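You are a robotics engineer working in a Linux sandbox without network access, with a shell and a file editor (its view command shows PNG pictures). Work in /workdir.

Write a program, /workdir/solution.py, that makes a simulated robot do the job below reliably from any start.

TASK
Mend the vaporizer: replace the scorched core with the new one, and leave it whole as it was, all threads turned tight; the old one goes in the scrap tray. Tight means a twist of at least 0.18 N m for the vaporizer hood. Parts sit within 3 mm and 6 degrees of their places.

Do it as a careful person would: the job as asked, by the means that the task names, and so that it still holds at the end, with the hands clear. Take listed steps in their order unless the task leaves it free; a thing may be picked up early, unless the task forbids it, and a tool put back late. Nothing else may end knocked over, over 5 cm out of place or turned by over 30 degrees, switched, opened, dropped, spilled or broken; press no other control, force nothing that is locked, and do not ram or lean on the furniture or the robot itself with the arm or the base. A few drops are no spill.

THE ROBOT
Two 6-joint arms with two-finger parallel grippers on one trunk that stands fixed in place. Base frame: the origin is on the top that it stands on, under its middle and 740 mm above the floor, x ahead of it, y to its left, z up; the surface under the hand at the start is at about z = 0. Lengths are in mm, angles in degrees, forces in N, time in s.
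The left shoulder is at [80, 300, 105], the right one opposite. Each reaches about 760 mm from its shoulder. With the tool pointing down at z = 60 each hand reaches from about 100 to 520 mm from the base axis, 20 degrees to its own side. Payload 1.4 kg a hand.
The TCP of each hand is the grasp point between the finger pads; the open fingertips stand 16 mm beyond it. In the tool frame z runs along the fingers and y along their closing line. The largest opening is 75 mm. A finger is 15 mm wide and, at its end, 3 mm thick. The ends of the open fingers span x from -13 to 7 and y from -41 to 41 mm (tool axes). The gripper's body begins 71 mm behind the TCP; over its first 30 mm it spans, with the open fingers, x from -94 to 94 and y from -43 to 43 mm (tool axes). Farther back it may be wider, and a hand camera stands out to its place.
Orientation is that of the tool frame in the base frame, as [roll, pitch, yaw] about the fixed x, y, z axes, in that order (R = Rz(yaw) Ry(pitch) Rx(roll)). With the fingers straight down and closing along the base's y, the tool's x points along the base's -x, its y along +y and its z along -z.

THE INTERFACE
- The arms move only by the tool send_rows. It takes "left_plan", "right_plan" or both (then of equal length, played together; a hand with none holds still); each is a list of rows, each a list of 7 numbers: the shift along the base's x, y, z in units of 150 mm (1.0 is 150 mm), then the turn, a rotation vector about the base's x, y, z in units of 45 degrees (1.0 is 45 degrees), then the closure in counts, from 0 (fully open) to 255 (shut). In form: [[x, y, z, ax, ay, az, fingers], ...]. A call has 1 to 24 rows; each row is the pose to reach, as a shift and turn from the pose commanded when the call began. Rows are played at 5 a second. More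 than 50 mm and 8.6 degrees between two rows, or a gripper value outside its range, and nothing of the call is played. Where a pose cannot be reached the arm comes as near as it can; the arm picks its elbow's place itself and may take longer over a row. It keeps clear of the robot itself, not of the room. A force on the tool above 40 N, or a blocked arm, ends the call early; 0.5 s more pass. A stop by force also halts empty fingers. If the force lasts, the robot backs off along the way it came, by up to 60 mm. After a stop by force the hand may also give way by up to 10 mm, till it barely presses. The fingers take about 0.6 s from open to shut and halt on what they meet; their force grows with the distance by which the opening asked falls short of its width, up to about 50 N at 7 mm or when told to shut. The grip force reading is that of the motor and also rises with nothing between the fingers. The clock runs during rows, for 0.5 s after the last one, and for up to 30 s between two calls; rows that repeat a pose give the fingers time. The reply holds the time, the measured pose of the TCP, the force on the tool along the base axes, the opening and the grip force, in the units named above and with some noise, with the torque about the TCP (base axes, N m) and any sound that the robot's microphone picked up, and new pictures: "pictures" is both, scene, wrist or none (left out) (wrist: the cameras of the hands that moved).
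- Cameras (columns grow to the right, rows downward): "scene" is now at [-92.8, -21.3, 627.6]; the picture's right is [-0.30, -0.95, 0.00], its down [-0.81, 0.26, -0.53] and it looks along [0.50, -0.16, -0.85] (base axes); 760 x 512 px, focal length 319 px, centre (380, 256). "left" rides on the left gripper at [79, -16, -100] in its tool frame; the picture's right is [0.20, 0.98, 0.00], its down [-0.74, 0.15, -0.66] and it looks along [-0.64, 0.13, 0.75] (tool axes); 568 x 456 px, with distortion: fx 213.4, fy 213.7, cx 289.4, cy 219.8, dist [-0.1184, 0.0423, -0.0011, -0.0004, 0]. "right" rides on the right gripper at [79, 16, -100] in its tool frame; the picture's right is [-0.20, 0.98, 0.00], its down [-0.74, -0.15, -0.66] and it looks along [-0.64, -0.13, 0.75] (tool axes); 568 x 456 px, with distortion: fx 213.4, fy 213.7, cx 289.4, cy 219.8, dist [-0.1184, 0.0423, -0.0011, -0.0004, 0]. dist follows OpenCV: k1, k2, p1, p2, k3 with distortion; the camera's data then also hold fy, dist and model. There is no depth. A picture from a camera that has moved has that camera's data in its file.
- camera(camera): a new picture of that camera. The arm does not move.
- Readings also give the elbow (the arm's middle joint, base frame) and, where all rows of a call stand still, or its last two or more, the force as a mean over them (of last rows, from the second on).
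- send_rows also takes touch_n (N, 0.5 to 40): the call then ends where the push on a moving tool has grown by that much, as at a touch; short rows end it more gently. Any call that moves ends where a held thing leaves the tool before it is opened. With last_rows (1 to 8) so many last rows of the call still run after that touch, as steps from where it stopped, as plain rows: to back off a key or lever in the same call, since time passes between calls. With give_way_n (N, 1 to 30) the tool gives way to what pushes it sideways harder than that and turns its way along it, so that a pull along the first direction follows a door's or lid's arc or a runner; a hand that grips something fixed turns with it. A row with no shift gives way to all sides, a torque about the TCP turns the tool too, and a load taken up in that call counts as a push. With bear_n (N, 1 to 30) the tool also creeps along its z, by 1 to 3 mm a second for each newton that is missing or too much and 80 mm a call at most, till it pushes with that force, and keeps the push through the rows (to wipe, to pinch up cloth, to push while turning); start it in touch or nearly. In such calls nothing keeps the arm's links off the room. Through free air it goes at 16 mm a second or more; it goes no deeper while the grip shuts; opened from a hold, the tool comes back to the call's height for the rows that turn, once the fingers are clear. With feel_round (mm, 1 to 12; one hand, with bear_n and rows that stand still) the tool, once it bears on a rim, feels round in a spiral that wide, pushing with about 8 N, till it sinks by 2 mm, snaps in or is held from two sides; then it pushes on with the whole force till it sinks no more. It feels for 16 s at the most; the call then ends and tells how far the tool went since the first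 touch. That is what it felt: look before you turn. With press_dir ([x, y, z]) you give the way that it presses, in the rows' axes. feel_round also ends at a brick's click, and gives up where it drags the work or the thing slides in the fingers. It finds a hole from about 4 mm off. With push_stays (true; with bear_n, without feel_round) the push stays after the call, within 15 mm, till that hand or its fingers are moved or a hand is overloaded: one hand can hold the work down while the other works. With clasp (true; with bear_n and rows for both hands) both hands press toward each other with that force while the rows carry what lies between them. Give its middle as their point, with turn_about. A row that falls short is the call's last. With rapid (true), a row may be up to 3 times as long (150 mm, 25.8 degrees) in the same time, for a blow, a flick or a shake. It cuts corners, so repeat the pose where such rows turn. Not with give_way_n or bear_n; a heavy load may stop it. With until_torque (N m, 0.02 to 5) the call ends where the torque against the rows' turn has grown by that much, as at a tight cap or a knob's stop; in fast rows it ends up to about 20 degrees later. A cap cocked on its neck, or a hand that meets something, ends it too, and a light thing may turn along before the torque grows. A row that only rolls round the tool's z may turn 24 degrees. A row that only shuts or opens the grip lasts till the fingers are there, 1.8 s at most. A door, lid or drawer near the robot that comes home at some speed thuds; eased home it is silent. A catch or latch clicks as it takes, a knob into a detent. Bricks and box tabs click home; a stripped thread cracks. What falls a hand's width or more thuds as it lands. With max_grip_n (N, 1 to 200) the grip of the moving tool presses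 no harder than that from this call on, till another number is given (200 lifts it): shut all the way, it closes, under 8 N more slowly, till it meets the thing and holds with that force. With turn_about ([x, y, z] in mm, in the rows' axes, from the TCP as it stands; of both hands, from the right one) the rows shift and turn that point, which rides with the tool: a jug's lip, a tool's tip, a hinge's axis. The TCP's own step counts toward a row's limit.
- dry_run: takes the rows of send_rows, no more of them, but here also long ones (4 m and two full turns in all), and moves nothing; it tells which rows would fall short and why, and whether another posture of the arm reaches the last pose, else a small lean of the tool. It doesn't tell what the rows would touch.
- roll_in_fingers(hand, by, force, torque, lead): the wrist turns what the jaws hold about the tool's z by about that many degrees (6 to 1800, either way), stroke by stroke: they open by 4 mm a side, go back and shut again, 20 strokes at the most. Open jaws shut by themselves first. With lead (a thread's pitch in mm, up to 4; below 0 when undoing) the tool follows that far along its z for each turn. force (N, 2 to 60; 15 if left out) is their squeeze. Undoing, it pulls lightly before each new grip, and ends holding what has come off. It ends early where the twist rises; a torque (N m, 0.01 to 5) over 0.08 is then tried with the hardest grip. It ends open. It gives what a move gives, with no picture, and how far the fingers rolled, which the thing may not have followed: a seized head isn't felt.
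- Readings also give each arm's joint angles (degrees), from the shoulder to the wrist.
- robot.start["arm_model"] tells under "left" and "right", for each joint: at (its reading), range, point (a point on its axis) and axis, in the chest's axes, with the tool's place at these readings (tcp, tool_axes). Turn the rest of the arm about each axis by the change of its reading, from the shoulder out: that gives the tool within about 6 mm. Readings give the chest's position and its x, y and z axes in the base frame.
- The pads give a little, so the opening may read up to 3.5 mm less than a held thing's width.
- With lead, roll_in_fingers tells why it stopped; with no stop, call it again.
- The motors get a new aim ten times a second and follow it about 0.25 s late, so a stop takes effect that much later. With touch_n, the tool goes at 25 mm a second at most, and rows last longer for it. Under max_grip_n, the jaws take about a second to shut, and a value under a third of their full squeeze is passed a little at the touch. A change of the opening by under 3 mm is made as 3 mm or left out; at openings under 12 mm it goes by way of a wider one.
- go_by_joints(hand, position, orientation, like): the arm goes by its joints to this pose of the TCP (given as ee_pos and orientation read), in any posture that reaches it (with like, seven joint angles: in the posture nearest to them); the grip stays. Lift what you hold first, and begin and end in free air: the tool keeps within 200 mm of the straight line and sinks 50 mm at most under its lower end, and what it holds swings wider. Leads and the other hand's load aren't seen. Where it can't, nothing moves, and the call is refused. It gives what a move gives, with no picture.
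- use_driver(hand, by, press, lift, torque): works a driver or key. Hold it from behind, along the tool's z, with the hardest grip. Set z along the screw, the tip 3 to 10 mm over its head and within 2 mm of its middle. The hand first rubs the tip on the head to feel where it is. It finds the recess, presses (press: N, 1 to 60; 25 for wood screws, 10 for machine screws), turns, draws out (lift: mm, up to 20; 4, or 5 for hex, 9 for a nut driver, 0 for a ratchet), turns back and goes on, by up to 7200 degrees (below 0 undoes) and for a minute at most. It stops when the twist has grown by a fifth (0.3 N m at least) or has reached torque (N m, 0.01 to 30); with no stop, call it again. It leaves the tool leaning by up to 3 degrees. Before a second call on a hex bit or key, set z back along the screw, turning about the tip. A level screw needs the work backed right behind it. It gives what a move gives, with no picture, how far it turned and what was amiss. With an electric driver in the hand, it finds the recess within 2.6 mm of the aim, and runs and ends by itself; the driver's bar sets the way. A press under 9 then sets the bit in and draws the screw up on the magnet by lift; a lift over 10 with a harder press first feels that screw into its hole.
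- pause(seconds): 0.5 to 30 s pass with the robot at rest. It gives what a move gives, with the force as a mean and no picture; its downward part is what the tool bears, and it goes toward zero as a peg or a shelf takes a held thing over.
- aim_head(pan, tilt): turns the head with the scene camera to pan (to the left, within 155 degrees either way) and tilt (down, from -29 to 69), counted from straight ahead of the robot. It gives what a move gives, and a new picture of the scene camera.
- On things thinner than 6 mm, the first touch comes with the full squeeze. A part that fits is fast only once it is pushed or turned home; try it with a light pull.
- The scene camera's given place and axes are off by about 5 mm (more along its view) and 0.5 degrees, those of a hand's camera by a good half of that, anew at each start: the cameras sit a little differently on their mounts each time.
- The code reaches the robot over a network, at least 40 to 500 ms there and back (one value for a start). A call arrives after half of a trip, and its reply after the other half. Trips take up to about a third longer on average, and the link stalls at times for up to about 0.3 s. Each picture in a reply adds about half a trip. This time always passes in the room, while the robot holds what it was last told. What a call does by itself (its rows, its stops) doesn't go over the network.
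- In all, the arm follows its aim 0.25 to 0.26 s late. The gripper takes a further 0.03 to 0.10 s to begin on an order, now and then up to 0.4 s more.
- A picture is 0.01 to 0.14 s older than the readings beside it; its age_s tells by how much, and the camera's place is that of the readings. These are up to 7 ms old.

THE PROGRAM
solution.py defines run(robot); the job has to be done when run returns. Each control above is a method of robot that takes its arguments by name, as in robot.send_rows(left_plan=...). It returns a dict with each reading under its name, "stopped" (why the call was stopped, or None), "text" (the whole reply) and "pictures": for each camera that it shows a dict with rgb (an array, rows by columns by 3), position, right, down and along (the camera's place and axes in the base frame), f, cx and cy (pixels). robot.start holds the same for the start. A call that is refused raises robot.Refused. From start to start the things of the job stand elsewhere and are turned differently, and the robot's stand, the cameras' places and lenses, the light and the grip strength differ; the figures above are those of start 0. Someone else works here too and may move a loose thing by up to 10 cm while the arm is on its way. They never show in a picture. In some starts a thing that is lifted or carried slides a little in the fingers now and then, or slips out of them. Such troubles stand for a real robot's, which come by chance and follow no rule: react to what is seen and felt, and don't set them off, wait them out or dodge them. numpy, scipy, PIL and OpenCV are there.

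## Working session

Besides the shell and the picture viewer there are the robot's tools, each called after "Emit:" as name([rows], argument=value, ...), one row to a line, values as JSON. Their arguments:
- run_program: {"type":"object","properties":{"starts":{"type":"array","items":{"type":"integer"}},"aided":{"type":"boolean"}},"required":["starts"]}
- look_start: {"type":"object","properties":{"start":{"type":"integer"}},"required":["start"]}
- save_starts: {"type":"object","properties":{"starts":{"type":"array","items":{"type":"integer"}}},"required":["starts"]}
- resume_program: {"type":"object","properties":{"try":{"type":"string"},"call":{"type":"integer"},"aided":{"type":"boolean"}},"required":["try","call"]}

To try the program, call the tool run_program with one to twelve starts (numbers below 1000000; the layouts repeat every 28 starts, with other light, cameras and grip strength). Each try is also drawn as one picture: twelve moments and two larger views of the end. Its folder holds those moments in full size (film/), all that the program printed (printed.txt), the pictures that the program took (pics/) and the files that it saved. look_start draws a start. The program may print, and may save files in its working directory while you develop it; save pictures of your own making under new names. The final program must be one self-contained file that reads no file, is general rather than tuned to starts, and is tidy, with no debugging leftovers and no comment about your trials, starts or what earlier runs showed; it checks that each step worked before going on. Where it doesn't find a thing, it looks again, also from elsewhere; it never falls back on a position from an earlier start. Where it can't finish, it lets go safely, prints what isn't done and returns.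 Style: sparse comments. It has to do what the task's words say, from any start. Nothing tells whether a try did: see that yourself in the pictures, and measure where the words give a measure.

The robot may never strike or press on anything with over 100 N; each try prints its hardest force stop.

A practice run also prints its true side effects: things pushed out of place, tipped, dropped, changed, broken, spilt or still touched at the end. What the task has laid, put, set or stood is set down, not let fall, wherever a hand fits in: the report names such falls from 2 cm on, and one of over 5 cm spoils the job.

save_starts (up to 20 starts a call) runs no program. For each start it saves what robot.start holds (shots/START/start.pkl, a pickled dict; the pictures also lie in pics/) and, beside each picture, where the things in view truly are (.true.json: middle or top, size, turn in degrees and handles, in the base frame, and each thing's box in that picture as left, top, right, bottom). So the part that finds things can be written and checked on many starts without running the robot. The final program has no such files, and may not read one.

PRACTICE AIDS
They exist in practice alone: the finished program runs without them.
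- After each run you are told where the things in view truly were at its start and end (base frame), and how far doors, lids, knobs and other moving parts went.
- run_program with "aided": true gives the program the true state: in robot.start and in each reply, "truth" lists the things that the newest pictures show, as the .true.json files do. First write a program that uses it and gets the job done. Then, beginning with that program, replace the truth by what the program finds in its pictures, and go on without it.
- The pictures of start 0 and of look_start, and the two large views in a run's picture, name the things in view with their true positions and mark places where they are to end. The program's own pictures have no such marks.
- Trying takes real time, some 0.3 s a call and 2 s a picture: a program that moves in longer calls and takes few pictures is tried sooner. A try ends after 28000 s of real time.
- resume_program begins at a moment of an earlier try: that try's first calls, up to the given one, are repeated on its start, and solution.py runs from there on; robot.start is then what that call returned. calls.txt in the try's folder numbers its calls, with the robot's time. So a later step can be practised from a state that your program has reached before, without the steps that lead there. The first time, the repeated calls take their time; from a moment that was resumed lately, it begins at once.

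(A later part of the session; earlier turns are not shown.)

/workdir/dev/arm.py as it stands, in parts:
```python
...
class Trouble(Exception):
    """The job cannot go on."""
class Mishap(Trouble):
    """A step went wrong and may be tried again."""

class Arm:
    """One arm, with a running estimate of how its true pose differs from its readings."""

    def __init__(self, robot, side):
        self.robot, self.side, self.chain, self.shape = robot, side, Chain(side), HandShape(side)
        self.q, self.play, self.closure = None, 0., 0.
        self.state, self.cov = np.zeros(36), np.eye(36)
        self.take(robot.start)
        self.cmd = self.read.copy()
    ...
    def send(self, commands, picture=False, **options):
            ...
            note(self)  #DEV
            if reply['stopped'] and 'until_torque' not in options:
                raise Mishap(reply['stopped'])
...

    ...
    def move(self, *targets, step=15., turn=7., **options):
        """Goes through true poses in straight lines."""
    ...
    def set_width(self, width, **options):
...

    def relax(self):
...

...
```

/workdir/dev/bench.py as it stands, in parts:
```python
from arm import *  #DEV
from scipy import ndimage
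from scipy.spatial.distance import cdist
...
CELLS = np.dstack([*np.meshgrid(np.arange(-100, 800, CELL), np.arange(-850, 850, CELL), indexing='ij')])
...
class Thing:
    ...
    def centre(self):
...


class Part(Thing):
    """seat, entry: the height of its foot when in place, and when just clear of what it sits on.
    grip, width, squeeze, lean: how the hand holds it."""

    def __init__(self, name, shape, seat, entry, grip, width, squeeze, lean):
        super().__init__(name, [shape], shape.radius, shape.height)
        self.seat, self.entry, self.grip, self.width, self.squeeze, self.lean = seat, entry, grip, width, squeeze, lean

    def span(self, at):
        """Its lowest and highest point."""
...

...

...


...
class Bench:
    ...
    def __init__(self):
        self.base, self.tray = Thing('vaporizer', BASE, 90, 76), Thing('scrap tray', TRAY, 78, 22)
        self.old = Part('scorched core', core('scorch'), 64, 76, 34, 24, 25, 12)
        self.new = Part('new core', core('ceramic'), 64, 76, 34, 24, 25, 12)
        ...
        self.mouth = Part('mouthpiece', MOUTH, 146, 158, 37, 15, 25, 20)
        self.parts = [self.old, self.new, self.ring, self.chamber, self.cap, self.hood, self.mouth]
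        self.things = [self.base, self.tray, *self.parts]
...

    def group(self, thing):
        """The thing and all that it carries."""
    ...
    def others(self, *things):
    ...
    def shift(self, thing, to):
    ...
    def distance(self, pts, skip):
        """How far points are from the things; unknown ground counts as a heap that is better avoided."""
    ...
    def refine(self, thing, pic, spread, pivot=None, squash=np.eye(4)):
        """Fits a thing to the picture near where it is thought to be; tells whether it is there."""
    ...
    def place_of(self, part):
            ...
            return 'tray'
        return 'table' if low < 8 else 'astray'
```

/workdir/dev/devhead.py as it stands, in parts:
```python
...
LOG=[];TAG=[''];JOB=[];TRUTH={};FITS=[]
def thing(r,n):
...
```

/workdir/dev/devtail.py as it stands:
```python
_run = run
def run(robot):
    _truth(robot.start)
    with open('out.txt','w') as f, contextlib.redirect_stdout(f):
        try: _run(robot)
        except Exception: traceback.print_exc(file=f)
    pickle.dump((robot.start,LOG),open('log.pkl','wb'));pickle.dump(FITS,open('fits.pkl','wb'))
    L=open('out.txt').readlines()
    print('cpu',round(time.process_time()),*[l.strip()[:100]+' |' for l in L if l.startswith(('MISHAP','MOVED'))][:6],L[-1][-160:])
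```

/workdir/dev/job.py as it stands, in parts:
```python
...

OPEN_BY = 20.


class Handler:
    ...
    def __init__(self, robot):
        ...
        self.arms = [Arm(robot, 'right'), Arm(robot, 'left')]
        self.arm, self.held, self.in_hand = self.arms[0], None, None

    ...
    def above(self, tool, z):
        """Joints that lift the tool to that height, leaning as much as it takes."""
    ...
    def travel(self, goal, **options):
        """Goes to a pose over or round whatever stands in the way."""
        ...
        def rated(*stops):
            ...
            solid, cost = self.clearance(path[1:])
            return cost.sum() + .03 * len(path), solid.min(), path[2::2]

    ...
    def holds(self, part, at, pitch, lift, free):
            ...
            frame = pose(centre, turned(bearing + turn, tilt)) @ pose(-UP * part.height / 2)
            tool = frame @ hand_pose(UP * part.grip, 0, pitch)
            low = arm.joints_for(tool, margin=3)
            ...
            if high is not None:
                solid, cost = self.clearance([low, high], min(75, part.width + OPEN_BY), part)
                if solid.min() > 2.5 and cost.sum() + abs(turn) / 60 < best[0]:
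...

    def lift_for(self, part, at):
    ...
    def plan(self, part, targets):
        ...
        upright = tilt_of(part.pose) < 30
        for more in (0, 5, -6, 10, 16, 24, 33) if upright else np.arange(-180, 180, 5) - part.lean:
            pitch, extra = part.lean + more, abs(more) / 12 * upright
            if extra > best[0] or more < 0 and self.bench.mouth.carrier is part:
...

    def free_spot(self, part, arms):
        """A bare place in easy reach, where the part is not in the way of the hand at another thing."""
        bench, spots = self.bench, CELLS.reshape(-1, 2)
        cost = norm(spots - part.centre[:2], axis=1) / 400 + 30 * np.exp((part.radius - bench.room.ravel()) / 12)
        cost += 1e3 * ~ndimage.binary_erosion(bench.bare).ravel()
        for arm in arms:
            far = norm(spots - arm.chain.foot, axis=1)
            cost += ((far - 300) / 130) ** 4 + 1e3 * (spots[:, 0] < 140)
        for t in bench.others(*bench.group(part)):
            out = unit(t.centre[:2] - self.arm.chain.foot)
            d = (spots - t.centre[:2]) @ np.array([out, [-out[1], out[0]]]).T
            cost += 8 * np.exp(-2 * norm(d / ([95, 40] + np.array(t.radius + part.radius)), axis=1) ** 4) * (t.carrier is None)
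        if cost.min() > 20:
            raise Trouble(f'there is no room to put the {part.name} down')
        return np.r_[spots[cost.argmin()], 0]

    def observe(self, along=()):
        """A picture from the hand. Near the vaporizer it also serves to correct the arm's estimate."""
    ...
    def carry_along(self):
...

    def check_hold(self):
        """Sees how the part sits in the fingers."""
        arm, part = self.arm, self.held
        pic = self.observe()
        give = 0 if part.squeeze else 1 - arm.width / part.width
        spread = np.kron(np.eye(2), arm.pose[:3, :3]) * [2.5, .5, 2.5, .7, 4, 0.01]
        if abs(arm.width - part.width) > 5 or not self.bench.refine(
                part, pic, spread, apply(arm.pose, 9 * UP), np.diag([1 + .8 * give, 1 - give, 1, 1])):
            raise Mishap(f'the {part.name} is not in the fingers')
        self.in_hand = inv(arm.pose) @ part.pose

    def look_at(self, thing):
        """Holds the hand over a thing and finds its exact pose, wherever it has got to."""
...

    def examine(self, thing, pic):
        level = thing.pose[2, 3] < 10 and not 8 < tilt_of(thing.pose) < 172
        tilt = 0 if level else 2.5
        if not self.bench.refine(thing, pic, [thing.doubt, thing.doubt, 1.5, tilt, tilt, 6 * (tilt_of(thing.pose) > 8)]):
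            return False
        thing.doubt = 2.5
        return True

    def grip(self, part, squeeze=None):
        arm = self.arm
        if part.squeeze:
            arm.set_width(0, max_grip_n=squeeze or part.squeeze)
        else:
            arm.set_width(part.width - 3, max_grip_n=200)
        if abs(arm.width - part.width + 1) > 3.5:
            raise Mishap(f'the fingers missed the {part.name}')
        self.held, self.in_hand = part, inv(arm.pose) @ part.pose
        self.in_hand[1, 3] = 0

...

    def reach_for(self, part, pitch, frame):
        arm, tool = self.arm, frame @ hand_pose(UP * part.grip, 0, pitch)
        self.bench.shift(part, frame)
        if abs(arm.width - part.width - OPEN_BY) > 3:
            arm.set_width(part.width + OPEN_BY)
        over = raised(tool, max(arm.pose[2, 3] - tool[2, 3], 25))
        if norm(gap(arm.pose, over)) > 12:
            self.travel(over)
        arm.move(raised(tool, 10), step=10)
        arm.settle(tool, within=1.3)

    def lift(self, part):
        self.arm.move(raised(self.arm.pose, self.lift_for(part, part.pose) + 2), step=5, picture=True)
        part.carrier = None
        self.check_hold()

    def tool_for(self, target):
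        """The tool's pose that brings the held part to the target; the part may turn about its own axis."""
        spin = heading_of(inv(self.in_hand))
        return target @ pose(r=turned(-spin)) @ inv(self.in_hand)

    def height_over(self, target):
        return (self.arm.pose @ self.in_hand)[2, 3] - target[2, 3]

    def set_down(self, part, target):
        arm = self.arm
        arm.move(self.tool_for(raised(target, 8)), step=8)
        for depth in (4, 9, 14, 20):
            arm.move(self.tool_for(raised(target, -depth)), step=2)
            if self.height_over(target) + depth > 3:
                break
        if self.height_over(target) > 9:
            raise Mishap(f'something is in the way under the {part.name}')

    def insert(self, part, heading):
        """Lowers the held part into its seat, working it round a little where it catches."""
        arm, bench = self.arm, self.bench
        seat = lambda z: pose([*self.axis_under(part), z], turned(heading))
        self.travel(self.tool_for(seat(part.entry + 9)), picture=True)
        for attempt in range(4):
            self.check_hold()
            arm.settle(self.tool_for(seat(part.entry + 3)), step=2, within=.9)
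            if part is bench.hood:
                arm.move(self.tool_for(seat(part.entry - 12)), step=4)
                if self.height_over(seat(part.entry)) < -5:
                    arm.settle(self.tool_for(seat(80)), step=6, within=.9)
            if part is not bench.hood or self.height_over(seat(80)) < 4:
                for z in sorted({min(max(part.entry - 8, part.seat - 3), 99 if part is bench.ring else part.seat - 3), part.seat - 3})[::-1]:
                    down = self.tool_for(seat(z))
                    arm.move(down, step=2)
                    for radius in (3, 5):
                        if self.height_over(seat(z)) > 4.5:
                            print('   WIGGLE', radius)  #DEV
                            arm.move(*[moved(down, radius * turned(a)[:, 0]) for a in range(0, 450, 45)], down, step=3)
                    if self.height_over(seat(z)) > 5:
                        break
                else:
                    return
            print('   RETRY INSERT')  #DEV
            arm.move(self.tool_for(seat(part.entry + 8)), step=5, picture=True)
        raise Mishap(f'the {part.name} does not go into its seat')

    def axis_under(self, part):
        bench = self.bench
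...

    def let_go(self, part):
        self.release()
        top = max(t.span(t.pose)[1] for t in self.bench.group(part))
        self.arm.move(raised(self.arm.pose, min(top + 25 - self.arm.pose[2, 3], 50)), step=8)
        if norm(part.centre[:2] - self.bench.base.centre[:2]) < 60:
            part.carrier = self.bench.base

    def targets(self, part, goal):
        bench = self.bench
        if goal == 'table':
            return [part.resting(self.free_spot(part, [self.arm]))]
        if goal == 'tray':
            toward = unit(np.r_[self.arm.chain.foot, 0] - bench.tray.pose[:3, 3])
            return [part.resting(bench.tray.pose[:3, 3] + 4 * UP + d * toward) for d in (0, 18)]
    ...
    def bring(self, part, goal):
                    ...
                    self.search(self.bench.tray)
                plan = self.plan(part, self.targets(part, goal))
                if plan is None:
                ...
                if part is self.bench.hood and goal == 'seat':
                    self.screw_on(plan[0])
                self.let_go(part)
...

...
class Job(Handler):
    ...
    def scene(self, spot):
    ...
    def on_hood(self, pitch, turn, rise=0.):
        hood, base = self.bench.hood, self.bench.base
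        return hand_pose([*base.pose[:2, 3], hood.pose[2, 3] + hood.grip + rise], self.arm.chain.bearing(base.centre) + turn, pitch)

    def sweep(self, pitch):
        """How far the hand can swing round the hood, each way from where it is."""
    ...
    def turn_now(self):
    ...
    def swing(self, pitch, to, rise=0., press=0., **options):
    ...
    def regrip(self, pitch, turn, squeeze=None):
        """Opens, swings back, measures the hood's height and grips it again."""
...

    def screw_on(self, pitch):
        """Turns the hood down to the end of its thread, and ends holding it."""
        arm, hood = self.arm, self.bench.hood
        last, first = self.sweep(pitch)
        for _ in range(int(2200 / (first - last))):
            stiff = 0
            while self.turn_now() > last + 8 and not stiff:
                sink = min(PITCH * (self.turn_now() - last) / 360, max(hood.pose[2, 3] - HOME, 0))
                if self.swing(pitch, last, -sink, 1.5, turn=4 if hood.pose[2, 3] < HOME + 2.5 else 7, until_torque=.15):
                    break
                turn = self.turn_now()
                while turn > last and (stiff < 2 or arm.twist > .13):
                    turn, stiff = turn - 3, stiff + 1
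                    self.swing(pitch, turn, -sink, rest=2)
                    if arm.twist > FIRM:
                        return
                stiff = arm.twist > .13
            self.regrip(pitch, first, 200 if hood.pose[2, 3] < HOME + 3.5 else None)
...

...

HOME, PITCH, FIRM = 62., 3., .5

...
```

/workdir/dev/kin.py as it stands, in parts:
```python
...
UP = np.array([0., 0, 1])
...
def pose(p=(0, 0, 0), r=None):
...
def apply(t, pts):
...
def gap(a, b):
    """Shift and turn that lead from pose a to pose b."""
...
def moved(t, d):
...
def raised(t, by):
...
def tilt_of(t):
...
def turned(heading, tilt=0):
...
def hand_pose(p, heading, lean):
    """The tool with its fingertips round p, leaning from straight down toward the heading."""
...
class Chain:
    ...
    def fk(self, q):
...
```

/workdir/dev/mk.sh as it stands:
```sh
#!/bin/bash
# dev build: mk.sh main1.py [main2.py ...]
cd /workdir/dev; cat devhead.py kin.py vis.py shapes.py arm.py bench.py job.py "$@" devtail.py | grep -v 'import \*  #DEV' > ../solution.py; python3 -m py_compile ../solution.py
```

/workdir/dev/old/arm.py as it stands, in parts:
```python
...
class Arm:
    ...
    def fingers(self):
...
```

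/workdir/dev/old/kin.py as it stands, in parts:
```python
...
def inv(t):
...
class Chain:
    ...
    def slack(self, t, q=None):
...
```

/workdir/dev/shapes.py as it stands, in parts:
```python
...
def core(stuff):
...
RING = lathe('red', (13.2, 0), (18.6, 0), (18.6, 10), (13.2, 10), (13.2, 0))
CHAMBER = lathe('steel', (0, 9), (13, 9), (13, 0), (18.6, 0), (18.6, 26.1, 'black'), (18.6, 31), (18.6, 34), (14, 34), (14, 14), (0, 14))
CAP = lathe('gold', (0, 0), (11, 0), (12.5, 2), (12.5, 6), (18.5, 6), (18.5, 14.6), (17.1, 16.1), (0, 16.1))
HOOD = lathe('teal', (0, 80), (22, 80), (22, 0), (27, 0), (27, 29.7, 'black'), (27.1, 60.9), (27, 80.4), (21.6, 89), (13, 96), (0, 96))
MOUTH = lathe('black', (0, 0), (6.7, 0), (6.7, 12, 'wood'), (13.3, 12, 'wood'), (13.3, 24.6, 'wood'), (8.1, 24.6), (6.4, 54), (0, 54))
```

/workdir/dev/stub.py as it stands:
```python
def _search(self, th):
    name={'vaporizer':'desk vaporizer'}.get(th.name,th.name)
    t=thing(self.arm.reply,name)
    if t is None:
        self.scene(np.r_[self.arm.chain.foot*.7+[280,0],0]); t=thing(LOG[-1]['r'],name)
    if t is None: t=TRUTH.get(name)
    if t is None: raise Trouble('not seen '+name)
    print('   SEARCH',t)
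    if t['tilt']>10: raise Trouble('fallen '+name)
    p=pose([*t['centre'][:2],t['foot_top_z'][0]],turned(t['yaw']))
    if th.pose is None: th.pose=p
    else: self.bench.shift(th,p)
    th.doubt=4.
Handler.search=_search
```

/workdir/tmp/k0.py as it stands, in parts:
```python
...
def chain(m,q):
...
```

```bash
cd /workdir/dev; cp job.py old/job_v1.py
python3 - <<'EOF'
import re
def sub(path, old, new, count=1):
    s=open(path).read()
    assert old in s, (path, old)
    open(path,'w').write(s.replace(old,new,count))
def method(path, name, new):
    s=open(path).read()
    m=re.search(r'^    def %s\(.*?(?=^    def |^    @|^\S|\Z)'%name, s, re.S|re.M)
    assert m, name
    tail=re.search(r'\n*$', m.group(0)).group(0)
    open(path,'w').write(s[:m.start()]+(new.strip('\n')+tail if new else '')+s[m.end():])
open('ed.py','w').write('''import re
def sub(path, old, new, count=1):
    path='/workdir/dev/'+path;s=open(path).read()
    assert old in s, (path, old)
    open(path,'w').write(s.replace(old,new,count))
def method(path, name, new):
    path='/workdir/dev/'+path;s=open(path).read()
    m=re.search(r'^    def %s\\(.*?(?=^    def |^    @|^\\S|\\Z)'%name, s, re.S|re.M)
    assert m, name
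    body=m.group(0);tail=body[len(body.rstrip('\\n')):]
    open(path,'w').write(s[:m.start()]+(new.strip('\\n')+tail if new else '')+s[m.end():])
''')
EOF
python3 - <<'EOF'
import sys;sys.path.insert(0,'/workdir/dev')
from ed import *
method('arm.py','settle','''
    def settle(self, target, within, hover=10.):
        """Comes down to a pose. Short moves are lost in the friction, so a miss is tried again from above."""
        aim = target
        for _ in range(5):
            self.move(raised(aim, hover), raised(aim, hover), aim, step=9)
            miss = gap(self.pose, target)[:3]
            if norm(miss * [1, 1, .7]) < within:
                return
            aim, within = moved(aim, (.5 * miss).clip(-1.5, 1.5)), within + .15
''')
sub('arm.py','''class Arm:''','''class Slipped(Mishap):
    """The grip has gone slack."""


class Arm:''')
sub('arm.py','''            if reply['stopped'] and 'until_torque' not in options:''','''            if 'left the tool' in (reply['stopped'] or ''):
                raise Slipped(reply['stopped'])
            if reply['stopped'] and 'until_torque' not in options:''')
sub('bench.py','''class Part(Thing):
    """seat, entry: the height of its foot when in place, and when just clear of what it sits on.
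    grip, width, squeeze, lean: how the hand holds it."""

    def __init__(self, name, shape, seat, entry, grip, width, squeeze, lean):
        super().__init__(name, [shape], shape.radius, shape.height)
        self.seat, self.entry, self.grip, self.width, self.squeeze, self.lean = seat, entry, grip, width, squeeze, lean
''','''class Hold(NamedTuple):
    """Where the fingertips go on a part. They shut to the opening `stop`, with at most `squeeze` newtons."""
    height: float
    width: float
    squeeze: float
    lean: float
    side: float = 0.
    stop: float = 0.

    @property
    def opening(self):
        return self.width + (14 if self.side else 20)

    def tool(self, pitch):
        return hand_pose([0, self.side, self.height], 0, pitch)


# Held across, the soft ring turns oval and would not go over the core.
BY_WALL = Hold(12, 7.5, 15, 2, side=14.7)


class Part(Thing):
    """seat, entry: the height of its foot when in place, and when just clear of what it sits on."""

    def __init__(self, name, shape, seat, entry, hold):
        super().__init__(name, [shape], shape.radius, shape.height)
        self.seat, self.entry, self.hold = seat, entry, hold
''')
sub('bench.py','from scipy import ndimage','from typing import NamedTuple\nfrom scipy import ndimage')
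s=open('/workdir/dev/bench.py').read()
a=s.index("        self.old = Part(");b=s.index("        self.parts = [")
s=s[:a]+'''        self.old = Part('scorched core', core('scorch'), 64, 76, Hold(34, 24, 25, 12))
        self.new = Part('new core', core('ceramic'), 64, 76, Hold(34, 24, 25, 12))
        self.ring = Part('seal ring', RING, 87, 105, Hold(10, 37, 200, 5, stop=28))
        self.chamber = Part('herb chamber', CHAMBER, 97, 105, Hold(17, 37, 25, 15))
        self.cap = Part('screen cap', CAP, 125, 131, Hold(17, 37, 20, 12))
        self.hood = Part('vaporizer hood', HOOD, 71, 141, Hold(69, 54, 35, 20))
        self.mouth = Part('mouthpiece', MOUTH, 146, 158, Hold(37, 15, 25, 20))
'''+s[b:]
s=s.replace("return 'table' if low < 8 else 'astray'","return 'table' if low < 13 else 'astray'")
open('/workdir/dev/bench.py','w').write(s)

J='job.py'
sub(J,'OPEN_BY = 20.\n\n','')
sub(J,'self.arm, self.held, self.in_hand = self.arms[0], None, None','self.arm, self.hold, self.held, self.in_hand = self.arms[0], None, None, None')
sub(J,'tool = frame @ hand_pose(UP * part.grip, 0, pitch)','tool = frame @ self.hold.tool(pitch)')
sub(J,'min(75, part.width + OPEN_BY), part)','self.hold.opening, part)')
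sub(J,'np.arange(-180, 180, 5) - part.lean:','np.arange(-180, 180, 5) - self.hold.lean:')
sub(J,'pitch, extra = part.lean + more','pitch, extra = self.hold.lean + more')
sub(J,'''            return cost.sum() + .03 * len(path), solid.min(), path[2::2]''','''            height = np.mean([arm.chain.fk(q)[2, 3] for q in path[::4]])
            return cost.sum() + .03 * len(path) + .03 * height * bool(self.held), solid.min(), path[2::2]''')
method(J,'free_spot','''
    def free_spot(self, part, arms):
        """A bare place in easy reach, where the part is not in the way of the hand at another thing."""
        bench, spots = self.bench, np.c_[CELLS.reshape(-1, 2), np.full(CELLS.size // 2, 15)]
        cost = norm(spots[:, :2] - part.centre[:2], axis=1) / 70 + np.exp((part.radius + 35 - bench.room.ravel()) / 12)
        cost += 1e3 * (~ndimage.binary_erosion(bench.bare).ravel() | (spots[:, 0] < 150))
        for arm in arms:
            cost += ((norm(spots[:, :2] - arm.chain.foot, axis=1) - 290) / 110) ** 4
        for t in bench.others(*bench.group(part)):
            if t.carrier is None:
                margin = 80 if bench.hood in (t, part) and t is not bench.base else 50
                cost += np.exp((part.radius + margin - t.shapes[0].distance(apply(inv(t.pose), spots))) / 12)
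        if cost.min() > 40:
            raise Trouble(f'there is no room to put the {part.name} down')
        return spots[cost.argmin()] * [1, 1, 0]
''')
method(J,'check_hold','''
    def check_hold(self):
        """Sees how the part sits in the fingers."""
        arm, part, hold = self.arm, self.held, self.hold
        pic = self.observe()
        give = 1 - arm.width / hold.width if hold.stop else 0
        spread = np.kron(np.eye(2), arm.pose[:3, :3]) * ([2.5, 1.2, 2.5, 3, 4, .01] if hold.side else [2.5, .5, 2.5, .7, 4, .01])
        if abs(arm.width - (hold.stop or hold.width)) > 4 or not self.bench.refine(
                part, pic, spread, apply(arm.pose, 9 * UP), np.diag([1 + .8 * give, 1 - give, 1, 1])):
            raise Mishap(f'the {part.name} is not in the fingers')
        self.in_hand = inv(arm.pose) @ part.pose
''')
method(J,'examine','''
    def examine(self, thing, pic):
        lying = 8 < tilt_of(thing.pose) < 172
        tilt = 0 if thing.pose[2, 3] < 13 and not lying else 2.5
        if not self.bench.refine(thing, pic, [thing.doubt, thing.doubt, min(4, .6 * thing.doubt), tilt, tilt, 6 * lying]):
            return False
        thing.doubt = 2.5
        return True
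''')
method(J,'grip','''
    def grip(self, part, squeeze=None):
        arm, hold = self.arm, self.hold
        arm.set_width(hold.stop, max_grip_n=squeeze or hold.squeeze)
        if abs(arm.width - hold.width + 1) > 3.5:
            raise Mishap(f'the fingers missed the {part.name}')
        self.held, self.in_hand = part, inv(arm.pose) @ part.pose
        self.in_hand[1, 3] = -hold.side
''')
method(J,'release','''
    def release(self):
        self.carry_along()
        if norm(gap(self.arm.cmd, self.arm.read)) > 4:
            self.arm.relax()
        self.held = None
        self.arm.set_width(self.hold.opening)
''')
method(J,'reach_for','''
    def reach_for(self, part, pitch, frame):
        arm, tool = self.arm, frame @ self.hold.tool(pitch)
        self.bench.shift(part, frame)
        if abs(arm.width - self.hold.opening) > 3:
            arm.set_width(self.hold.opening)
        over = raised(tool, max(arm.pose[2, 3] - tool[2, 3], 25))
        if norm(gap(arm.pose, over)) > 12:
            self.travel(over)
        arm.settle(tool, 1.3 if part is self.bench.ring else 2)
''')
method(J,'lift','''
    def lift(self, part):
        up = raised(self.arm.pose, self.lift_for(part, part.pose) + 2)
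        part.carrier = None
        try:
            self.arm.move(up, step=6, picture=True)
        except Slipped:
            if not self.hold.stop:
                raise
            self.arm.move(up, picture=True)  # the ring gives way as it comes off the core
        self.check_hold()
''')
method(J,'set_down','''
    def set_down(self, part, target):
        arm = self.arm
        arm.move(self.tool_for(raised(target, 9)), step=8)
        for depth in (3, 8, 13, 19):
            arm.move(self.tool_for(raised(target, -depth)), step=3)
            if self.height_over(target) + depth > 3:
                break
        if self.height_over(target) > 12:
            raise Mishap(f'something is in the way under the {part.name}')
''')
method(J,'insert','''
    def insert(self, part, heading):
        """Lowers the held part into its seat, working it round a little where it catches."""
        arm, bench = self.arm, self.bench
        seat = lambda z: pose([*self.axis_under(part), z], turned(heading))
        stages = {bench.hood: [(part.entry, part.entry - 10), (76, part.seat)],
                  bench.ring: [(part.entry, part.entry - 5)]}.get(part, [(part.entry, part.seat)])
        self.travel(self.tool_for(seat(part.entry + 9)), picture=True)
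        for entry, end in stages:
            for attempt in range(4):
                if attempt or entry != part.entry:
                    arm.move(self.tool_for(seat(entry + 9)), step=6, picture=True)
                self.check_hold()
                arm.settle(self.tool_for(seat(entry + 2)), 1.1, 7)
                down = self.tool_for(seat(end - 3))
                arm.move(down, step=3, picture=True)
                self.check_hold()
                for radius in (2.5, 4):
                    if part.pose[2, 3] > end + 2.2 and part is not bench.ring:
                        print('WIGGLE', part.name, radius)  #DEV
                        arm.move(*[moved(down, radius * turned(a)[:, 0]) for a in range(0, 450, 45)], down, picture=True)
                        self.check_hold()
                if part.pose[2, 3] < end + 2.2 and tilt_of(part.pose) < 7:
                    break
                print('RETRY', part.name)  #DEV
            else:
                arm.move(self.tool_for(seat(part.entry + 9)), step=6)
                raise Mishap(f'the {part.name} does not go into its seat')
''')
method(J,'let_go','''
    def let_go(self, part):
        bench = self.bench
        self.release()
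        part.doubt = 3.
        if norm(part.centre[:2] - bench.base.centre[:2]) < 20:
            bench.shift(part, raised(bench.base.pose, min(part.seat, part.pose[2, 3] + 1)))
            part.carrier = bench.base
        elif tilt_of(part.pose) < 20:
            bench.shift(part, pose(part.pose[:3, 3]))
        top = max(t.span(t.pose)[1] for t in bench.group(part))
        self.arm.move(raised(self.arm.pose, np.clip(top + 30 - self.arm.pose[2, 3], 18, 50)), step=8, picture=True)
''')
sub(J,'''                plan = self.plan(part, self.targets(part, goal))''','''                self.hold = BY_WALL if part is self.bench.ring and goal == 'seat' else part.hold
                plan = self.plan(part, self.targets(part, goal))''')
sub(J,'hood.pose[2, 3] + hood.grip + rise','hood.pose[2, 3] + hood.hold.height + rise')
method(J,'screw_on','''
    def screw_on(self, pitch):
        """Turns the hood down to the end of its thread, and ends holding it."""
        arm, hood, strained = self.arm, self.bench.hood, 0
        last, first = self.sweep(pitch)
        for _ in range(int(2200 / (first - last))):
            sink = min(PITCH * (self.turn_now() - last) / 360, max(hood.pose[2, 3] - HOME, 0))
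            if not self.swing(pitch, last, -sink, 2, turn=4 if hood.pose[2, 3] < HOME + 2.5 else 7, until_torque=.15):
                self.carry_along()
                for turn in np.arange(self.turn_now() - 3, last, -3):
                    self.swing(pitch, turn, rest=2)
                    strained += 3 * (arm.twist > TIGHT)
                    if arm.twist > FIRM or strained > 45:
                        return
            self.regrip(pitch, first, 200 if hood.pose[2, 3] < HOME + 3.5 else None)
        raise Trouble('the hood does not tighten')
''')
sub(J,'HOME, PITCH, FIRM = 62., 3., .5','HOME, PITCH, TIGHT, FIRM = 62., 3., .27, .5')
sub('devtail.py',"('MISHAP','MOVED')","('MISHAP','MOVED','RETRY','WIGGLE')")
sub('stub.py',"    if t is None: t=TRUTH.get(name)\n","    if t is None and th.pose is None: t=TRUTH.get(name)\n")
sub('stub.py',"    if t is None: raise Trouble('not seen '+name)\n","""    if t is None or t['tilt']>10:
        for turn in (-40,0,40):
            self.travel(hand_pose(np.r_[self.arm.chain.foot,0]+turned(turn)@[220,0,240],turn,30),picture=True);t=thing(self.arm.reply,name) or t
            self.scene(np.r_[self.arm.chain.foot*.7+[280,0],0]); t=thing(LOG[-1]['r'],name) or t
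    if t is None: raise Trouble('not seen '+name)
""")
sub('stub.py',"th.doubt=4.","th.doubt=6.")
EOF
./mk.sh stub.py; cat fake.py; grep -n 'OPEN_BY\|\.grip\b\|\.squeeze\|\.lean' job.py
```

```text
import sys,pickle,json,numpy as np
sys.path.insert(0,'/workdir')
import solution as S
class Fake:
    class Refused(Exception): pass
    def __init__(s,n):
        s.start=pickle.load(open(f'/workdir/shots/{n}/start.pkl','rb')); s.start['truth']=json.load(open(f'/workdir/shots/{n}/pics/000_scene.true.json'))['things']
        s.r=dict(s.start); s.r['text']=''
        s.T={h:S.pose(s.start[h+'_ee_pos'],S.Rot.from_euler('xyz',s.start[h+'_orientation'],degrees=True).as_matrix()) for h in('left','right')}
    def send_rows(s,**k):
        for h in s.T:
            if h+'_plan' in k:
                s.T[h]=T=S.moved(s.T[h],np.array(k[h+'_plan'][-1][:6])*[150,150,150,45,45,45]); q=S.Chain(h).ik(T)
                s.r=dict(s.r); s.r[h+'_ee_pos']=T[:3,3]; s.r[h+'_orientation']=S.Rot.from_matrix(T[:3,:3]).as_euler('xyz',degrees=True); s.r[h+'_joint angles']=np.insert(q,2,0)
        return s.r
for n in sys.argv[1:]: S.main(Fake(int(n)))
99:        for more in (0, 5, -6, 10, 16, 24, 33) if upright else np.arange(-180, 180, 5) - self.hold.lean:
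100:            pitch, extra = self.hold.lean + more, abs(more) / 12 * upright
184:        arm.set_width(hold.stop, max_grip_n=squeeze or hold.squeeze)
316:                    self.grip(part)
399:        self.grip(hood, squeeze)
```

Emit:
run_program(starts=[0,1,3,4,5,8], aided=true)

```text
start 0: the program ran to its end; ended at 305 s after 110 calls; force stops 0; side effects: none; picture: runs/016_start0/film.png
truly, at the start (base frame, mm): desk vaporizer middle [279.0, -105.0, 38.0], turned -161.0 degrees; new core middle [371.0, -286.0, 20.0], turned 101.0 degrees; mouthpiece middle [279.0, -105.0, 173.0], turned -161.0 degrees; vaporizer hood middle [279.0, -105.0, 110.0], turned -161.0 degrees; scrap tray inside top [445.0, -443.0, 4.0], turned -128.0 degrees; scrap tray middle [445.0, -443.0, 11.0], turned -128.0 degrees; tissue box middle [620.0, -380.0, 63.0], turned -71.0 degrees; leaflet middle [541.0, 87.0, 133.0], turned -86.0 degrees; vape box middle [620.0, -590.0, 11.0], turned -56.0 degrees
truly, at the end (base frame, mm): desk vaporizer middle [279.0, -105.0, 38.0], turned -161.0 degrees; new core middle [279.0, -105.0, 85.0], turned 141.0 degrees; seal ring middle [431.0, -194.0, 5.0], turned 148.0 degrees; herb chamber middle [269.0, -266.0, 17.0], turned 165.0 degrees; screen cap middle [268.0, -266.0, 36.0], turned 166.0 degrees; mouthpiece middle [180.0, 22.0, 111.0], turned -109.0 degrees; vaporizer hood middle [180.0, 21.0, 48.0], turned -107.0 degrees; scorched core middle [451.0, -441.0, 24.0], turned 119.0 degrees; scrap tray inside top [445.0, -443.0, 4.0], turned -128.0 degrees; leaflet middle [541.0, 87.0, 133.0], turned -86.0 degrees; scrap tray middle [445.0, -443.0, 11.0], turned -128.0 degrees; tissue box middle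 [620.0, -380.0, 63.0], turned -71.0 degrees; vape box middle [620.0, -590.0, 11.0], turned -56.0 degrees
cpu 10 MISHAP the seal ring is not in the fingers | <run_path>.Trouble: the seal ring cannot be taken from where it is

start 1: the program ran to its end; ended at 318 s after 108 calls; force stops 0; side effects: none; picture: runs/016_start1/film.png
truly, at the start (base frame, mm): desk vaporizer middle [286.0, -140.0, 38.0], turned -153.0 degrees; new core middle [401.0, -274.0, 20.0], turned -57.0 degrees; mouthpiece middle [286.0, -140.0, 173.0], turned -153.0 degrees; vaporizer hood middle [286.0, -140.0, 110.0], turned -153.0 degrees; scrap tray inside top [417.0, -390.0, 4.0], turned 7.0 degrees; scrap tray middle [417.0, -390.0, 11.0], turned 7.0 degrees; leaflet middle [562.0, 132.0, 133.0], turned -70.0 degrees; tissue box middle [670.0, -430.0, 63.0], turned -71.0 degrees
truly, at the end (base frame, mm): desk vaporizer middle [286.0, -140.0, 38.0], turned -153.0 degrees; new core middle [286.0, -140.0, 85.0], turned -28.0 degrees; seal ring middle [201.0, -500.0, 5.0], turned 118.0 degrees; herb chamber middle [251.0, -317.0, 17.0], turned 148.0 degrees; screen cap middle [251.0, -317.0, 36.0], turned 149.0 degrees; mouthpiece middle [198.0, -11.0, 111.0], turned -98.0 degrees; vaporizer hood middle [198.0, -11.0, 48.0], turned -98.0 degrees; scorched core middle [403.0, -393.0, 24.0], turned 157.0 degrees; scrap tray inside top [417.0, -390.0, 4.0], turned 7.0 degrees; leaflet middle [562.0, 132.0, 133.0], turned -70.0 degrees; scrap tray middle [417.0, -390.0, 11.0], turned 7.0 degrees
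cpu 10 <run_path>.Trouble: the seal ring cannot be taken from where it is

start 3: the program ran to its end; ended at 230 s after 82 calls; force stops 0; side effects: none; picture: runs/016_start3/film.png
truly, at the start (base frame, mm): desk vaporizer middle [290.0, -146.0, 38.0], turned -114.0 degrees; new core middle [224.0, -322.0, 20.0], turned 88.0 degrees; mouthpiece middle [290.0, -146.0, 173.0], turned -114.0 degrees; vaporizer hood middle [290.0, -146.0, 110.0], turned -114.0 degrees; scrap tray inside top [344.0, -415.0, 4.0], turned -166.0 degrees; scrap tray middle [344.0, -415.0, 11.0], turned -166.0 degrees; leaflet middle [529.0, 103.0, 133.0], turned -85.0 degrees; tissue box middle [670.0, -430.0, 63.0], turned -71.0 degrees
truly, at the end (base frame, mm): desk vaporizer middle [290.0, -146.0, 38.0], turned -114.0 degrees; new core middle [224.0, -322.0, 20.0], turned 88.0 degrees; seal ring middle [285.0, -147.0, 103.0], turned -100.0 degrees; herb chamber middle [409.0, -246.0, 17.0], turned 140.0 degrees; screen cap middle [408.0, -246.0, 36.0], turned 140.0 degrees; mouthpiece middle [155.0, -66.0, 111.0], turned -52.0 degrees; vaporizer hood middle [155.0, -66.0, 48.0], turned -49.0 degrees; scorched core middle [290.0, -145.0, 85.0], turned -105.0 degrees; scrap tray inside top [344.0, -415.0, 4.0], turned -166.0 degrees; leaflet middle [529.0, 103.0, 133.0], turned -85.0 degrees; scrap tray middle [344.0, -415.0, 11.0], turned -166.0 degrees
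cpu 7 MISHAP the seal ring is not in the fingers | <run_path>.Trouble: fallen seal ring

start 4: the program ran to its end; ended at 230 s after 82 calls; force stops 0; side effects: none; picture: runs/016_start4/film.png
truly, at the start (base frame, mm): desk vaporizer middle [182.0, -177.0, 38.0], turned -78.0 degrees; new core middle [315.0, -31.0, 20.0], turned -176.0 degrees; mouthpiece middle [182.0, -177.0, 173.0], turned -78.0 degrees; vaporizer hood middle [182.0, -177.0, 110.0], turned -78.0 degrees; scrap tray inside top [230.0, -413.0, 4.0], turned -77.0 degrees; leaflet middle [529.0, 182.0, 133.0], turned -78.0 degrees; scrap tray middle [230.0, -413.0, 11.0], turned -77.0 degrees; tissue box middle [620.0, -380.0, 63.0], turned -71.0 degrees; vape box middle [620.0, -590.0, 11.0], turned -56.0 degrees
truly, at the end (base frame, mm): desk vaporizer middle [182.0, -177.0, 38.0], turned -78.0 degrees; new core middle [315.0, -31.0, 20.0], turned -176.0 degrees; seal ring middle [221.0, -171.0, 63.0], turned -95.0 degrees; herb chamber middle [338.0, -155.0, 17.0], turned -57.0 degrees; screen cap middle [338.0, -156.0, 36.0], turned -57.0 degrees; mouthpiece middle [154.0, -16.0, 111.0], turned -51.0 degrees; vaporizer hood middle [153.0, -16.0, 48.0], turned -36.0 degrees; scorched core middle [181.0, -177.0, 85.0], turned -86.0 degrees; scrap tray inside top [230.0, -413.0, 4.0], turned -77.0 degrees; leaflet middle [529.0, 182.0, 133.0], turned -78.0 degrees; scrap tray middle [230.0, -413.0, 11.0], turned -77.0 degrees
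cpu 7 MISHAP the seal ring is not in the fingers | <run_path>.Trouble: fallen seal ring

start 5: the program ran to its end; ended at 221 s after 80 calls; force stops 0; side effects: none; picture: runs/016_start5/film.png
truly, at the start (base frame, mm): desk vaporizer middle [247.0, -109.0, 38.0], turned -145.0 degrees; new core middle [405.0, -88.0, 20.0], turned -81.0 degrees; mouthpiece middle [247.0, -109.0, 173.0], turned -145.0 degrees; vaporizer hood middle [247.0, -109.0, 110.0], turned -145.0 degrees; scrap tray inside top [414.0, -356.0, 4.0], turned -108.0 degrees; scrap tray middle [414.0, -356.0, 11.0], turned -108.0 degrees; tissue box middle [670.0, -330.0, 63.0], turned -71.0 degrees; leaflet middle [585.0, 61.0, 133.0], turned -89.0 degrees; vape box middle [670.0, -540.0, 11.0], turned -56.0 degrees
truly, at the end (base frame, mm): desk vaporizer middle [247.0, -109.0, 38.0], turned -145.0 degrees; new core middle [405.0, -88.0, 20.0], turned -81.0 degrees; seal ring middle [251.0, -113.0, 103.0], turned -135.0 degrees; herb chamber middle [309.0, -251.0, 17.0], turned -160.0 degrees; screen cap middle [308.0, -251.0, 36.0], turned -159.0 degrees; mouthpiece middle [164.0, 23.0, 111.0], turned -106.0 degrees; vaporizer hood middle [164.0, 23.0, 48.0], turned -94.0 degrees; scorched core middle [247.0, -110.0, 85.0], turned -141.0 degrees; scrap tray inside top [414.0, -356.0, 4.0], turned -108.0 degrees; leaflet middle [585.0, 61.0, 133.0], turned -89.0 degrees; scrap tray middle [414.0, -356.0, 11.0], turned -108.0 degrees
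cpu 6 MISHAP the seal ring is not in the fingers | <run_path>.Trouble: fallen seal ring

start 8: the program ran to its end; ended at 222 s after 81 calls; force stops 0; side effects: none; picture: runs/016_start8/film.png
truly, at the start (base frame, mm): desk vaporizer middle [281.0, -132.0, 38.0], turned -93.0 degrees; new core middle [404.0, -218.0, 20.0], turned -66.0 degrees; mouthpiece middle [281.0, -132.0, 173.0], turned -93.0 degrees; vaporizer hood middle [281.0, -132.0, 110.0], turned -93.0 degrees; scrap tray inside top [457.0, -376.0, 4.0], turned -104.0 degrees; scrap tray middle [457.0, -376.0, 11.0], turned -104.0 degrees; tissue box middle [670.0, -330.0, 63.0], turned -71.0 degrees; leaflet middle [610.0, 51.0, 133.0], turned -97.0 degrees; vape box middle [670.0, -540.0, 11.0], turned -56.0 degrees
truly, at the end (base frame, mm): desk vaporizer middle [281.0, -132.0, 38.0], turned -93.0 degrees; new core middle [404.0, -218.0, 20.0], turned -66.0 degrees; seal ring middle [282.0, -138.0, 103.0], turned -86.0 degrees; herb chamber middle [290.0, -289.0, 17.0], turned -129.0 degrees; screen cap middle [290.0, -289.0, 36.0], turned -128.0 degrees; mouthpiece middle [156.0, -6.0, 111.0], turned -29.0 degrees; vaporizer hood middle [155.0, -6.0, 48.0], turned -28.0 degrees; scorched core middle [282.0, -133.0, 85.0], turned -90.0 degrees; scrap tray inside top [457.0, -376.0, 4.0], turned -104.0 degrees; leaflet middle [610.0, 51.0, 133.0], turned -97.0 degrees; scrap tray middle [457.0, -376.0, 11.0], turned -104.0 degrees
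cpu 6 MISHAP stopped in row 1 (right hand): the held thing left the tool; the commanded pose is now the me | <run_path>.Trouble: fallen seal ring
```

```bash
cd /workdir/runs; for s in 0 1 3 4 5 8; do echo == $s; grep -B1 -A12 -m1 'plan seal' 016_start$s/out.txt | grep -v 'sight\|travel' | cut -c1-150 | head -10; done
```

```text
== 0
   fit seal ring 0.88 [ 276.3 -106.8   91.8] tilt 0.8 moved [-0.3 -0.9 -0.2] ERR [-1.7 -0.8 -0.2] ttilt 0
   plan seal ring 6.0 (5, np.float64(62.0), np.float64(16.0), array([ 428., -194.,    0.]))
66 ring>table [ 275.4 -108.8  130.1] lag [-0.5 -0.   2.6  0. ] F [1.7, 1.5, 0.7] Mz 0.01 w 57.4 0.0
67 ring>table [ 275.5 -108.7  106.9] lag [ 0.7 -0.4  4.6  0.2] F [0.4, 0.3, 0.8] Mz -0.02 w 57.4 0.1
68 ring>table [ 275.1 -108.8  106.5] lag [ 0.3 -0.5  4.2  0.1] F [-0.1, -0.3, 2.0] Mz 0.01 w 35.0 48.6
69 ring>table [ 273.9 -109.   134.1] lag [0. 0. 0. 0.] F [-0.3, -0.1, -0.7] Mz -0.04 w 28.3 2.1 stopped in row 6 (right hand): the held thing left the
70 ring>table [ 275.5 -108.1  133.5] lag [-2.7 -1.  -1.8 -0.1] F [-0.8, -0.9, -1.5] Mz -0.03 w 28.3 2.5
   fit seal ring 0.45 [ 276.9 -105.6  117.1] tilt 6.0 moved [ 0.1  0.2 -1.5] ERR [-1.1 -0.6  0.1] ttilt 1
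MISHAP the seal ring is not in the fingers
71 ring>table [ 277.1 -107.   134.3] lag [-1.4 -0.1 -0.7 -0. ] F [-1.3, -0.7, -1.1] Mz 0.0 w 60.2 0.1
== 1
   fit seal ring 0.83 [ 300.2 -138.7   92.2] tilt 0.2 moved [-0.  -1.3  0.2] ERR [14.2  2.3  0.2] ttilt 0
   plan seal ring 6.8 (-1, np.float64(54.0), np.float64(-33.0), array([ 252., -426.,    0.]))
68 ring>table [ 298.3 -141.3  131.2] lag [ 0.2  0.1  3.5 -0. ] F [-0.1, 0.9, 0.7] Mz -0.04 w 56.6 0.0
69 ring>table [ 299.7 -139.3  106.3] lag [ 0.9 -0.5  4.1  0.2] F [0.8, 0.3, 1.7] Mz 0.02 w 56.6 0.0
70 ring>table [ 299.  -139.   104.8] lag [ 0.2 -0.2  2.6  0.2] F [0.2, 0.6, 2.0] Mz 0.04 w 35.7 47.0
71 ring>table [ 298.8 -139.2  131.2] lag [0. 0. 0. 0.] F [-2.1, -1.0, -1.4] Mz 0.04 w 27.0 3.2 stopped in row 6 (right hand): the held thing left the 
72 ring>table [ 299.9 -139.3  131.4] lag [ 0.4  0.4 -0.4  0. ] F [0.2, -0.9, 0.0] Mz 0.04 w 27.0 3.6
   fit seal ring 0.66 [ 302.5 -137.5  114.4] tilt 10.4 moved [ 1.4  1.3 -4.1] ERR [15.5  3.5 -1.6] ttilt 1
73 ring>table [ 248.  -421.8   53.4] lag [ 0.9 -0.1  0.3  0.2] F [-0.9, -1.0, 0.5] Mz 0.0 w 27.0 3.8
   fit seal ring 0.71 [ 254.  -426.5   35.4] tilt 0.6 moved [ 1.4 -1.3 -2. ] ERR [18.  -2.5 -2.6] ttilt 10
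== 3
   fit seal ring 0.89 [ 291.8 -140.6   92.2] tilt 0.2 moved [-0.5 -1.1  0.2] ERR [2.8 6.4 0.2] ttilt 0
   plan seal ring 8.1 (5, np.float64(95.0), np.float64(75.0), array([284.,  22.,   0.]))
69 ring>table [ 291.6 -144.3  129.3] lag [-0.4 -1.8  2.  -0.2] F [-1.3, 0.3, 0.2] Mz 0.01 w 57.1 0.1
70 ring>table [ 292.1 -141.9  106.7] lag [ 1.3 -0.4  3.9  0.2] F [0.5, -0.6, 0.8] Mz 0.02 w 57.1 0.1
71 ring>table [ 291.3 -142.7  105.3] lag [ 0.6 -1.2  2.5  0.2] F [1.1, 0.3, 2.4] Mz -0.05 w 35.8 51.0
72 ring>table [ 291.1 -142.5  133.3] lag [0. 0. 0. 0.] F [-1.0, -0.7, -0.6] Mz 0.06 w 28.3 0.1 stopped in row 6 (right hand): the held thing left the 
73 ring>table [ 291.7 -142.5  133.2] lag [-0.   0.8  0.3 -0.5] F [1.7, 0.1, 1.1] Mz 0.02 w 28.3 0.0
   fit seal ring 0.05 [ 290.7 -135.7  123.6] tilt 2.5 moved [-0.5  5.2  3.3] ERR [ 5.7 11.3 20.6] ttilt 42
MISHAP the seal ring is not in the fingers
74 ring>table [ 291.5 -142.8  132.9] lag [ 0.3  0.8 -0.2 -0.2] F [0.8, 1.1, 1.2] Mz 0.01 w 60.2 0.0
== 4
   fit seal ring 0.88 [ 179.7 -178.9   92.2] tilt 0.5 moved [-0.7 -0.7  0.2] ERR [-1.3 -0.9  0.2] ttilt 0
   plan seal ring 10.6 (-1, np.float64(85.0), np.float64(-95.0), array([ 340., -274.,    0.]))
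70 ring>table [ 179.5 -180.7  129.9] lag [-0.4 -1.   0.6 -0.2] F [0.5, -0.7, 0.8] Mz 0.0 w 57.4 0.1
71 ring>table [ 178.5 -179.9  104.7] lag [-0.3 -0.8  0.9 -0.1] F [-0.1, -0.5, 1.2] Mz 0.04 w 57.4 0.1
72 ring>table [ 180.7 -179.4  107.1] lag [ 0.9  0.1  2.5 -0.1] F [-0.4, 0.0, 1.4] Mz 0.01 w 57.4 0.0
73 ring>table [ 180.6 -179.8  106.6] lag [ 0.8 -0.3  2.  -0.1] F [0.0, -0.6, 1.4] Mz -0.03 w 35.1 50.5
74 ring>table [ 181.4 -179.2  134.5] lag [ 0.2 -0.4 -1.8 -0.3] F [-0.8, -0.7, -1.0] Mz 0.0 w 26.9 0.2
   fit seal ring 0.28 [ 182.6 -177.2  116.7] tilt 0.9 moved [-0.2  0.3 -2.4] ERR [-1.4 -1.2 -0.3] ttilt 1
MISHAP the seal ring is not in the fingers
75 ring>table [ 183.2 -178.7  133.6] lag [ 0.7 -0.8 -1.7 -0.3] F [-0.6, -0.7, -0.3] Mz -0.02 w 60.3 0.3
== 5
   fit seal ring 0.89 [ 237.9 -109.1   92. ] tilt 0.9 moved [-0.4 -1.   0. ] ERR [-9.1  1.9  0. ] ttilt 0
   plan seal ring 5.1 (5, np.float64(27.0), np.float64(18.0), array([ 388., -194.,    0.]))
68 ring>table [ 232.7 -111.   130.4] lag [-2.8 -1.7  3.3  0.2] F [0.0, 0.0, 1.7] Mz -0.01 w 57.2 0.0
69 ring>table [ 235.4 -109.7  106.4] lag [-2.   1.9  4.5  0.1] F [0.2, 0.4, -0.1] Mz -0.05 w 57.2 0.0
70 ring>table [ 235.5 -109.7  104.3] lag [-1.9  1.9  2.3  0.1] F [0.4, 0.0, 1.5] Mz -0.02 w 35.4 56.4
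71 ring>table [ 235.9 -109.5  132.1] lag [0. 0. 0. 0.] F [-0.5, 1.1, -0.2] Mz -0.04 w 27.3 2.6 stopped in row 6 (right hand): the held thing left the 
72 ring>table [ 236.1 -109.5  131.8] lag [0.6 0.8 0.7 0.2] F [0.8, 0.7, 0.4] Mz 0.0 w 27.3 3.3
   fit seal ring 0.25 [ 234.1 -111.3  116.9] tilt 3.7 moved [-4.3 -2.9 -2.8] ERR [-15.9  -2.3   2.9] ttilt 17
MISHAP the seal ring is not in the fingers
73 ring>table [ 236.2 -109.6  132.1] lag [0.9 0.5 0.7 0.1] F [-0.3, -0.2, -0.1] Mz 0.02 w 60.3 0.0
== 8
   fit seal ring 0.85 [ 282.8 -131.4   92.3] tilt 1.4 moved [-0.9 -1.1  0.3] ERR [2.8 1.6 0.3] ttilt 0
   plan seal ring 6.2 (5, np.float64(17.0), np.float64(53.0), array([300.,  14.,   0.]))
67 ring>table [ 279.8 -130.1  130.5] lag [-0.6  0.9  2.6 -0.2] F [1.6, 0.3, 1.4] Mz -0.01 w 57.0 0.0
68 ring>table [ 282.5 -131.1  106.6] lag [ 0.9  2.   3.6 -0.2] F [-0.7, 0.6, 0.8] Mz -0.04 w 57.0 0.0
69 ring>table [ 279.9 -133.   105.8] lag [-0.5 -0.2  2.8 -0.3] F [1.1, 0.9, 1.0] Mz -0.04 w 57.0 0.0
70 ring>table [ 281.6 -130.8  105.9] lag [ 1.1  0.7  2.9 -0.4] F [-0.5, -0.6, 1.2] Mz -0.04 w 57.0 0.0
71 ring>table [ 281.5 -130.8  105.2] lag [ 0.7  1.1  2.2 -0.3] F [0.8, -0.1, 0.1] Mz -0.01 w 35.4 49.4
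72 ring>table [ 281.5 -130.9  131.3] lag [0. 0. 0. 0.] F [-0.3, -0.1, -1.1] Mz -0.01 w 27.9 2.5 stopped in row 6 (right hand): the held thing left the
73 ring>table [ 281.5 -131.7  131.1] lag [0. 0. 0. 0.] F [-2.1, -1.3, -2.0] Mz -0.02 w 27.3 0.1 stopped in row 1 (right hand): the held thing left the
MISHAP stopped in row 1 (right hand): the held thing left the tool; the commanded pose is now the measured one
```

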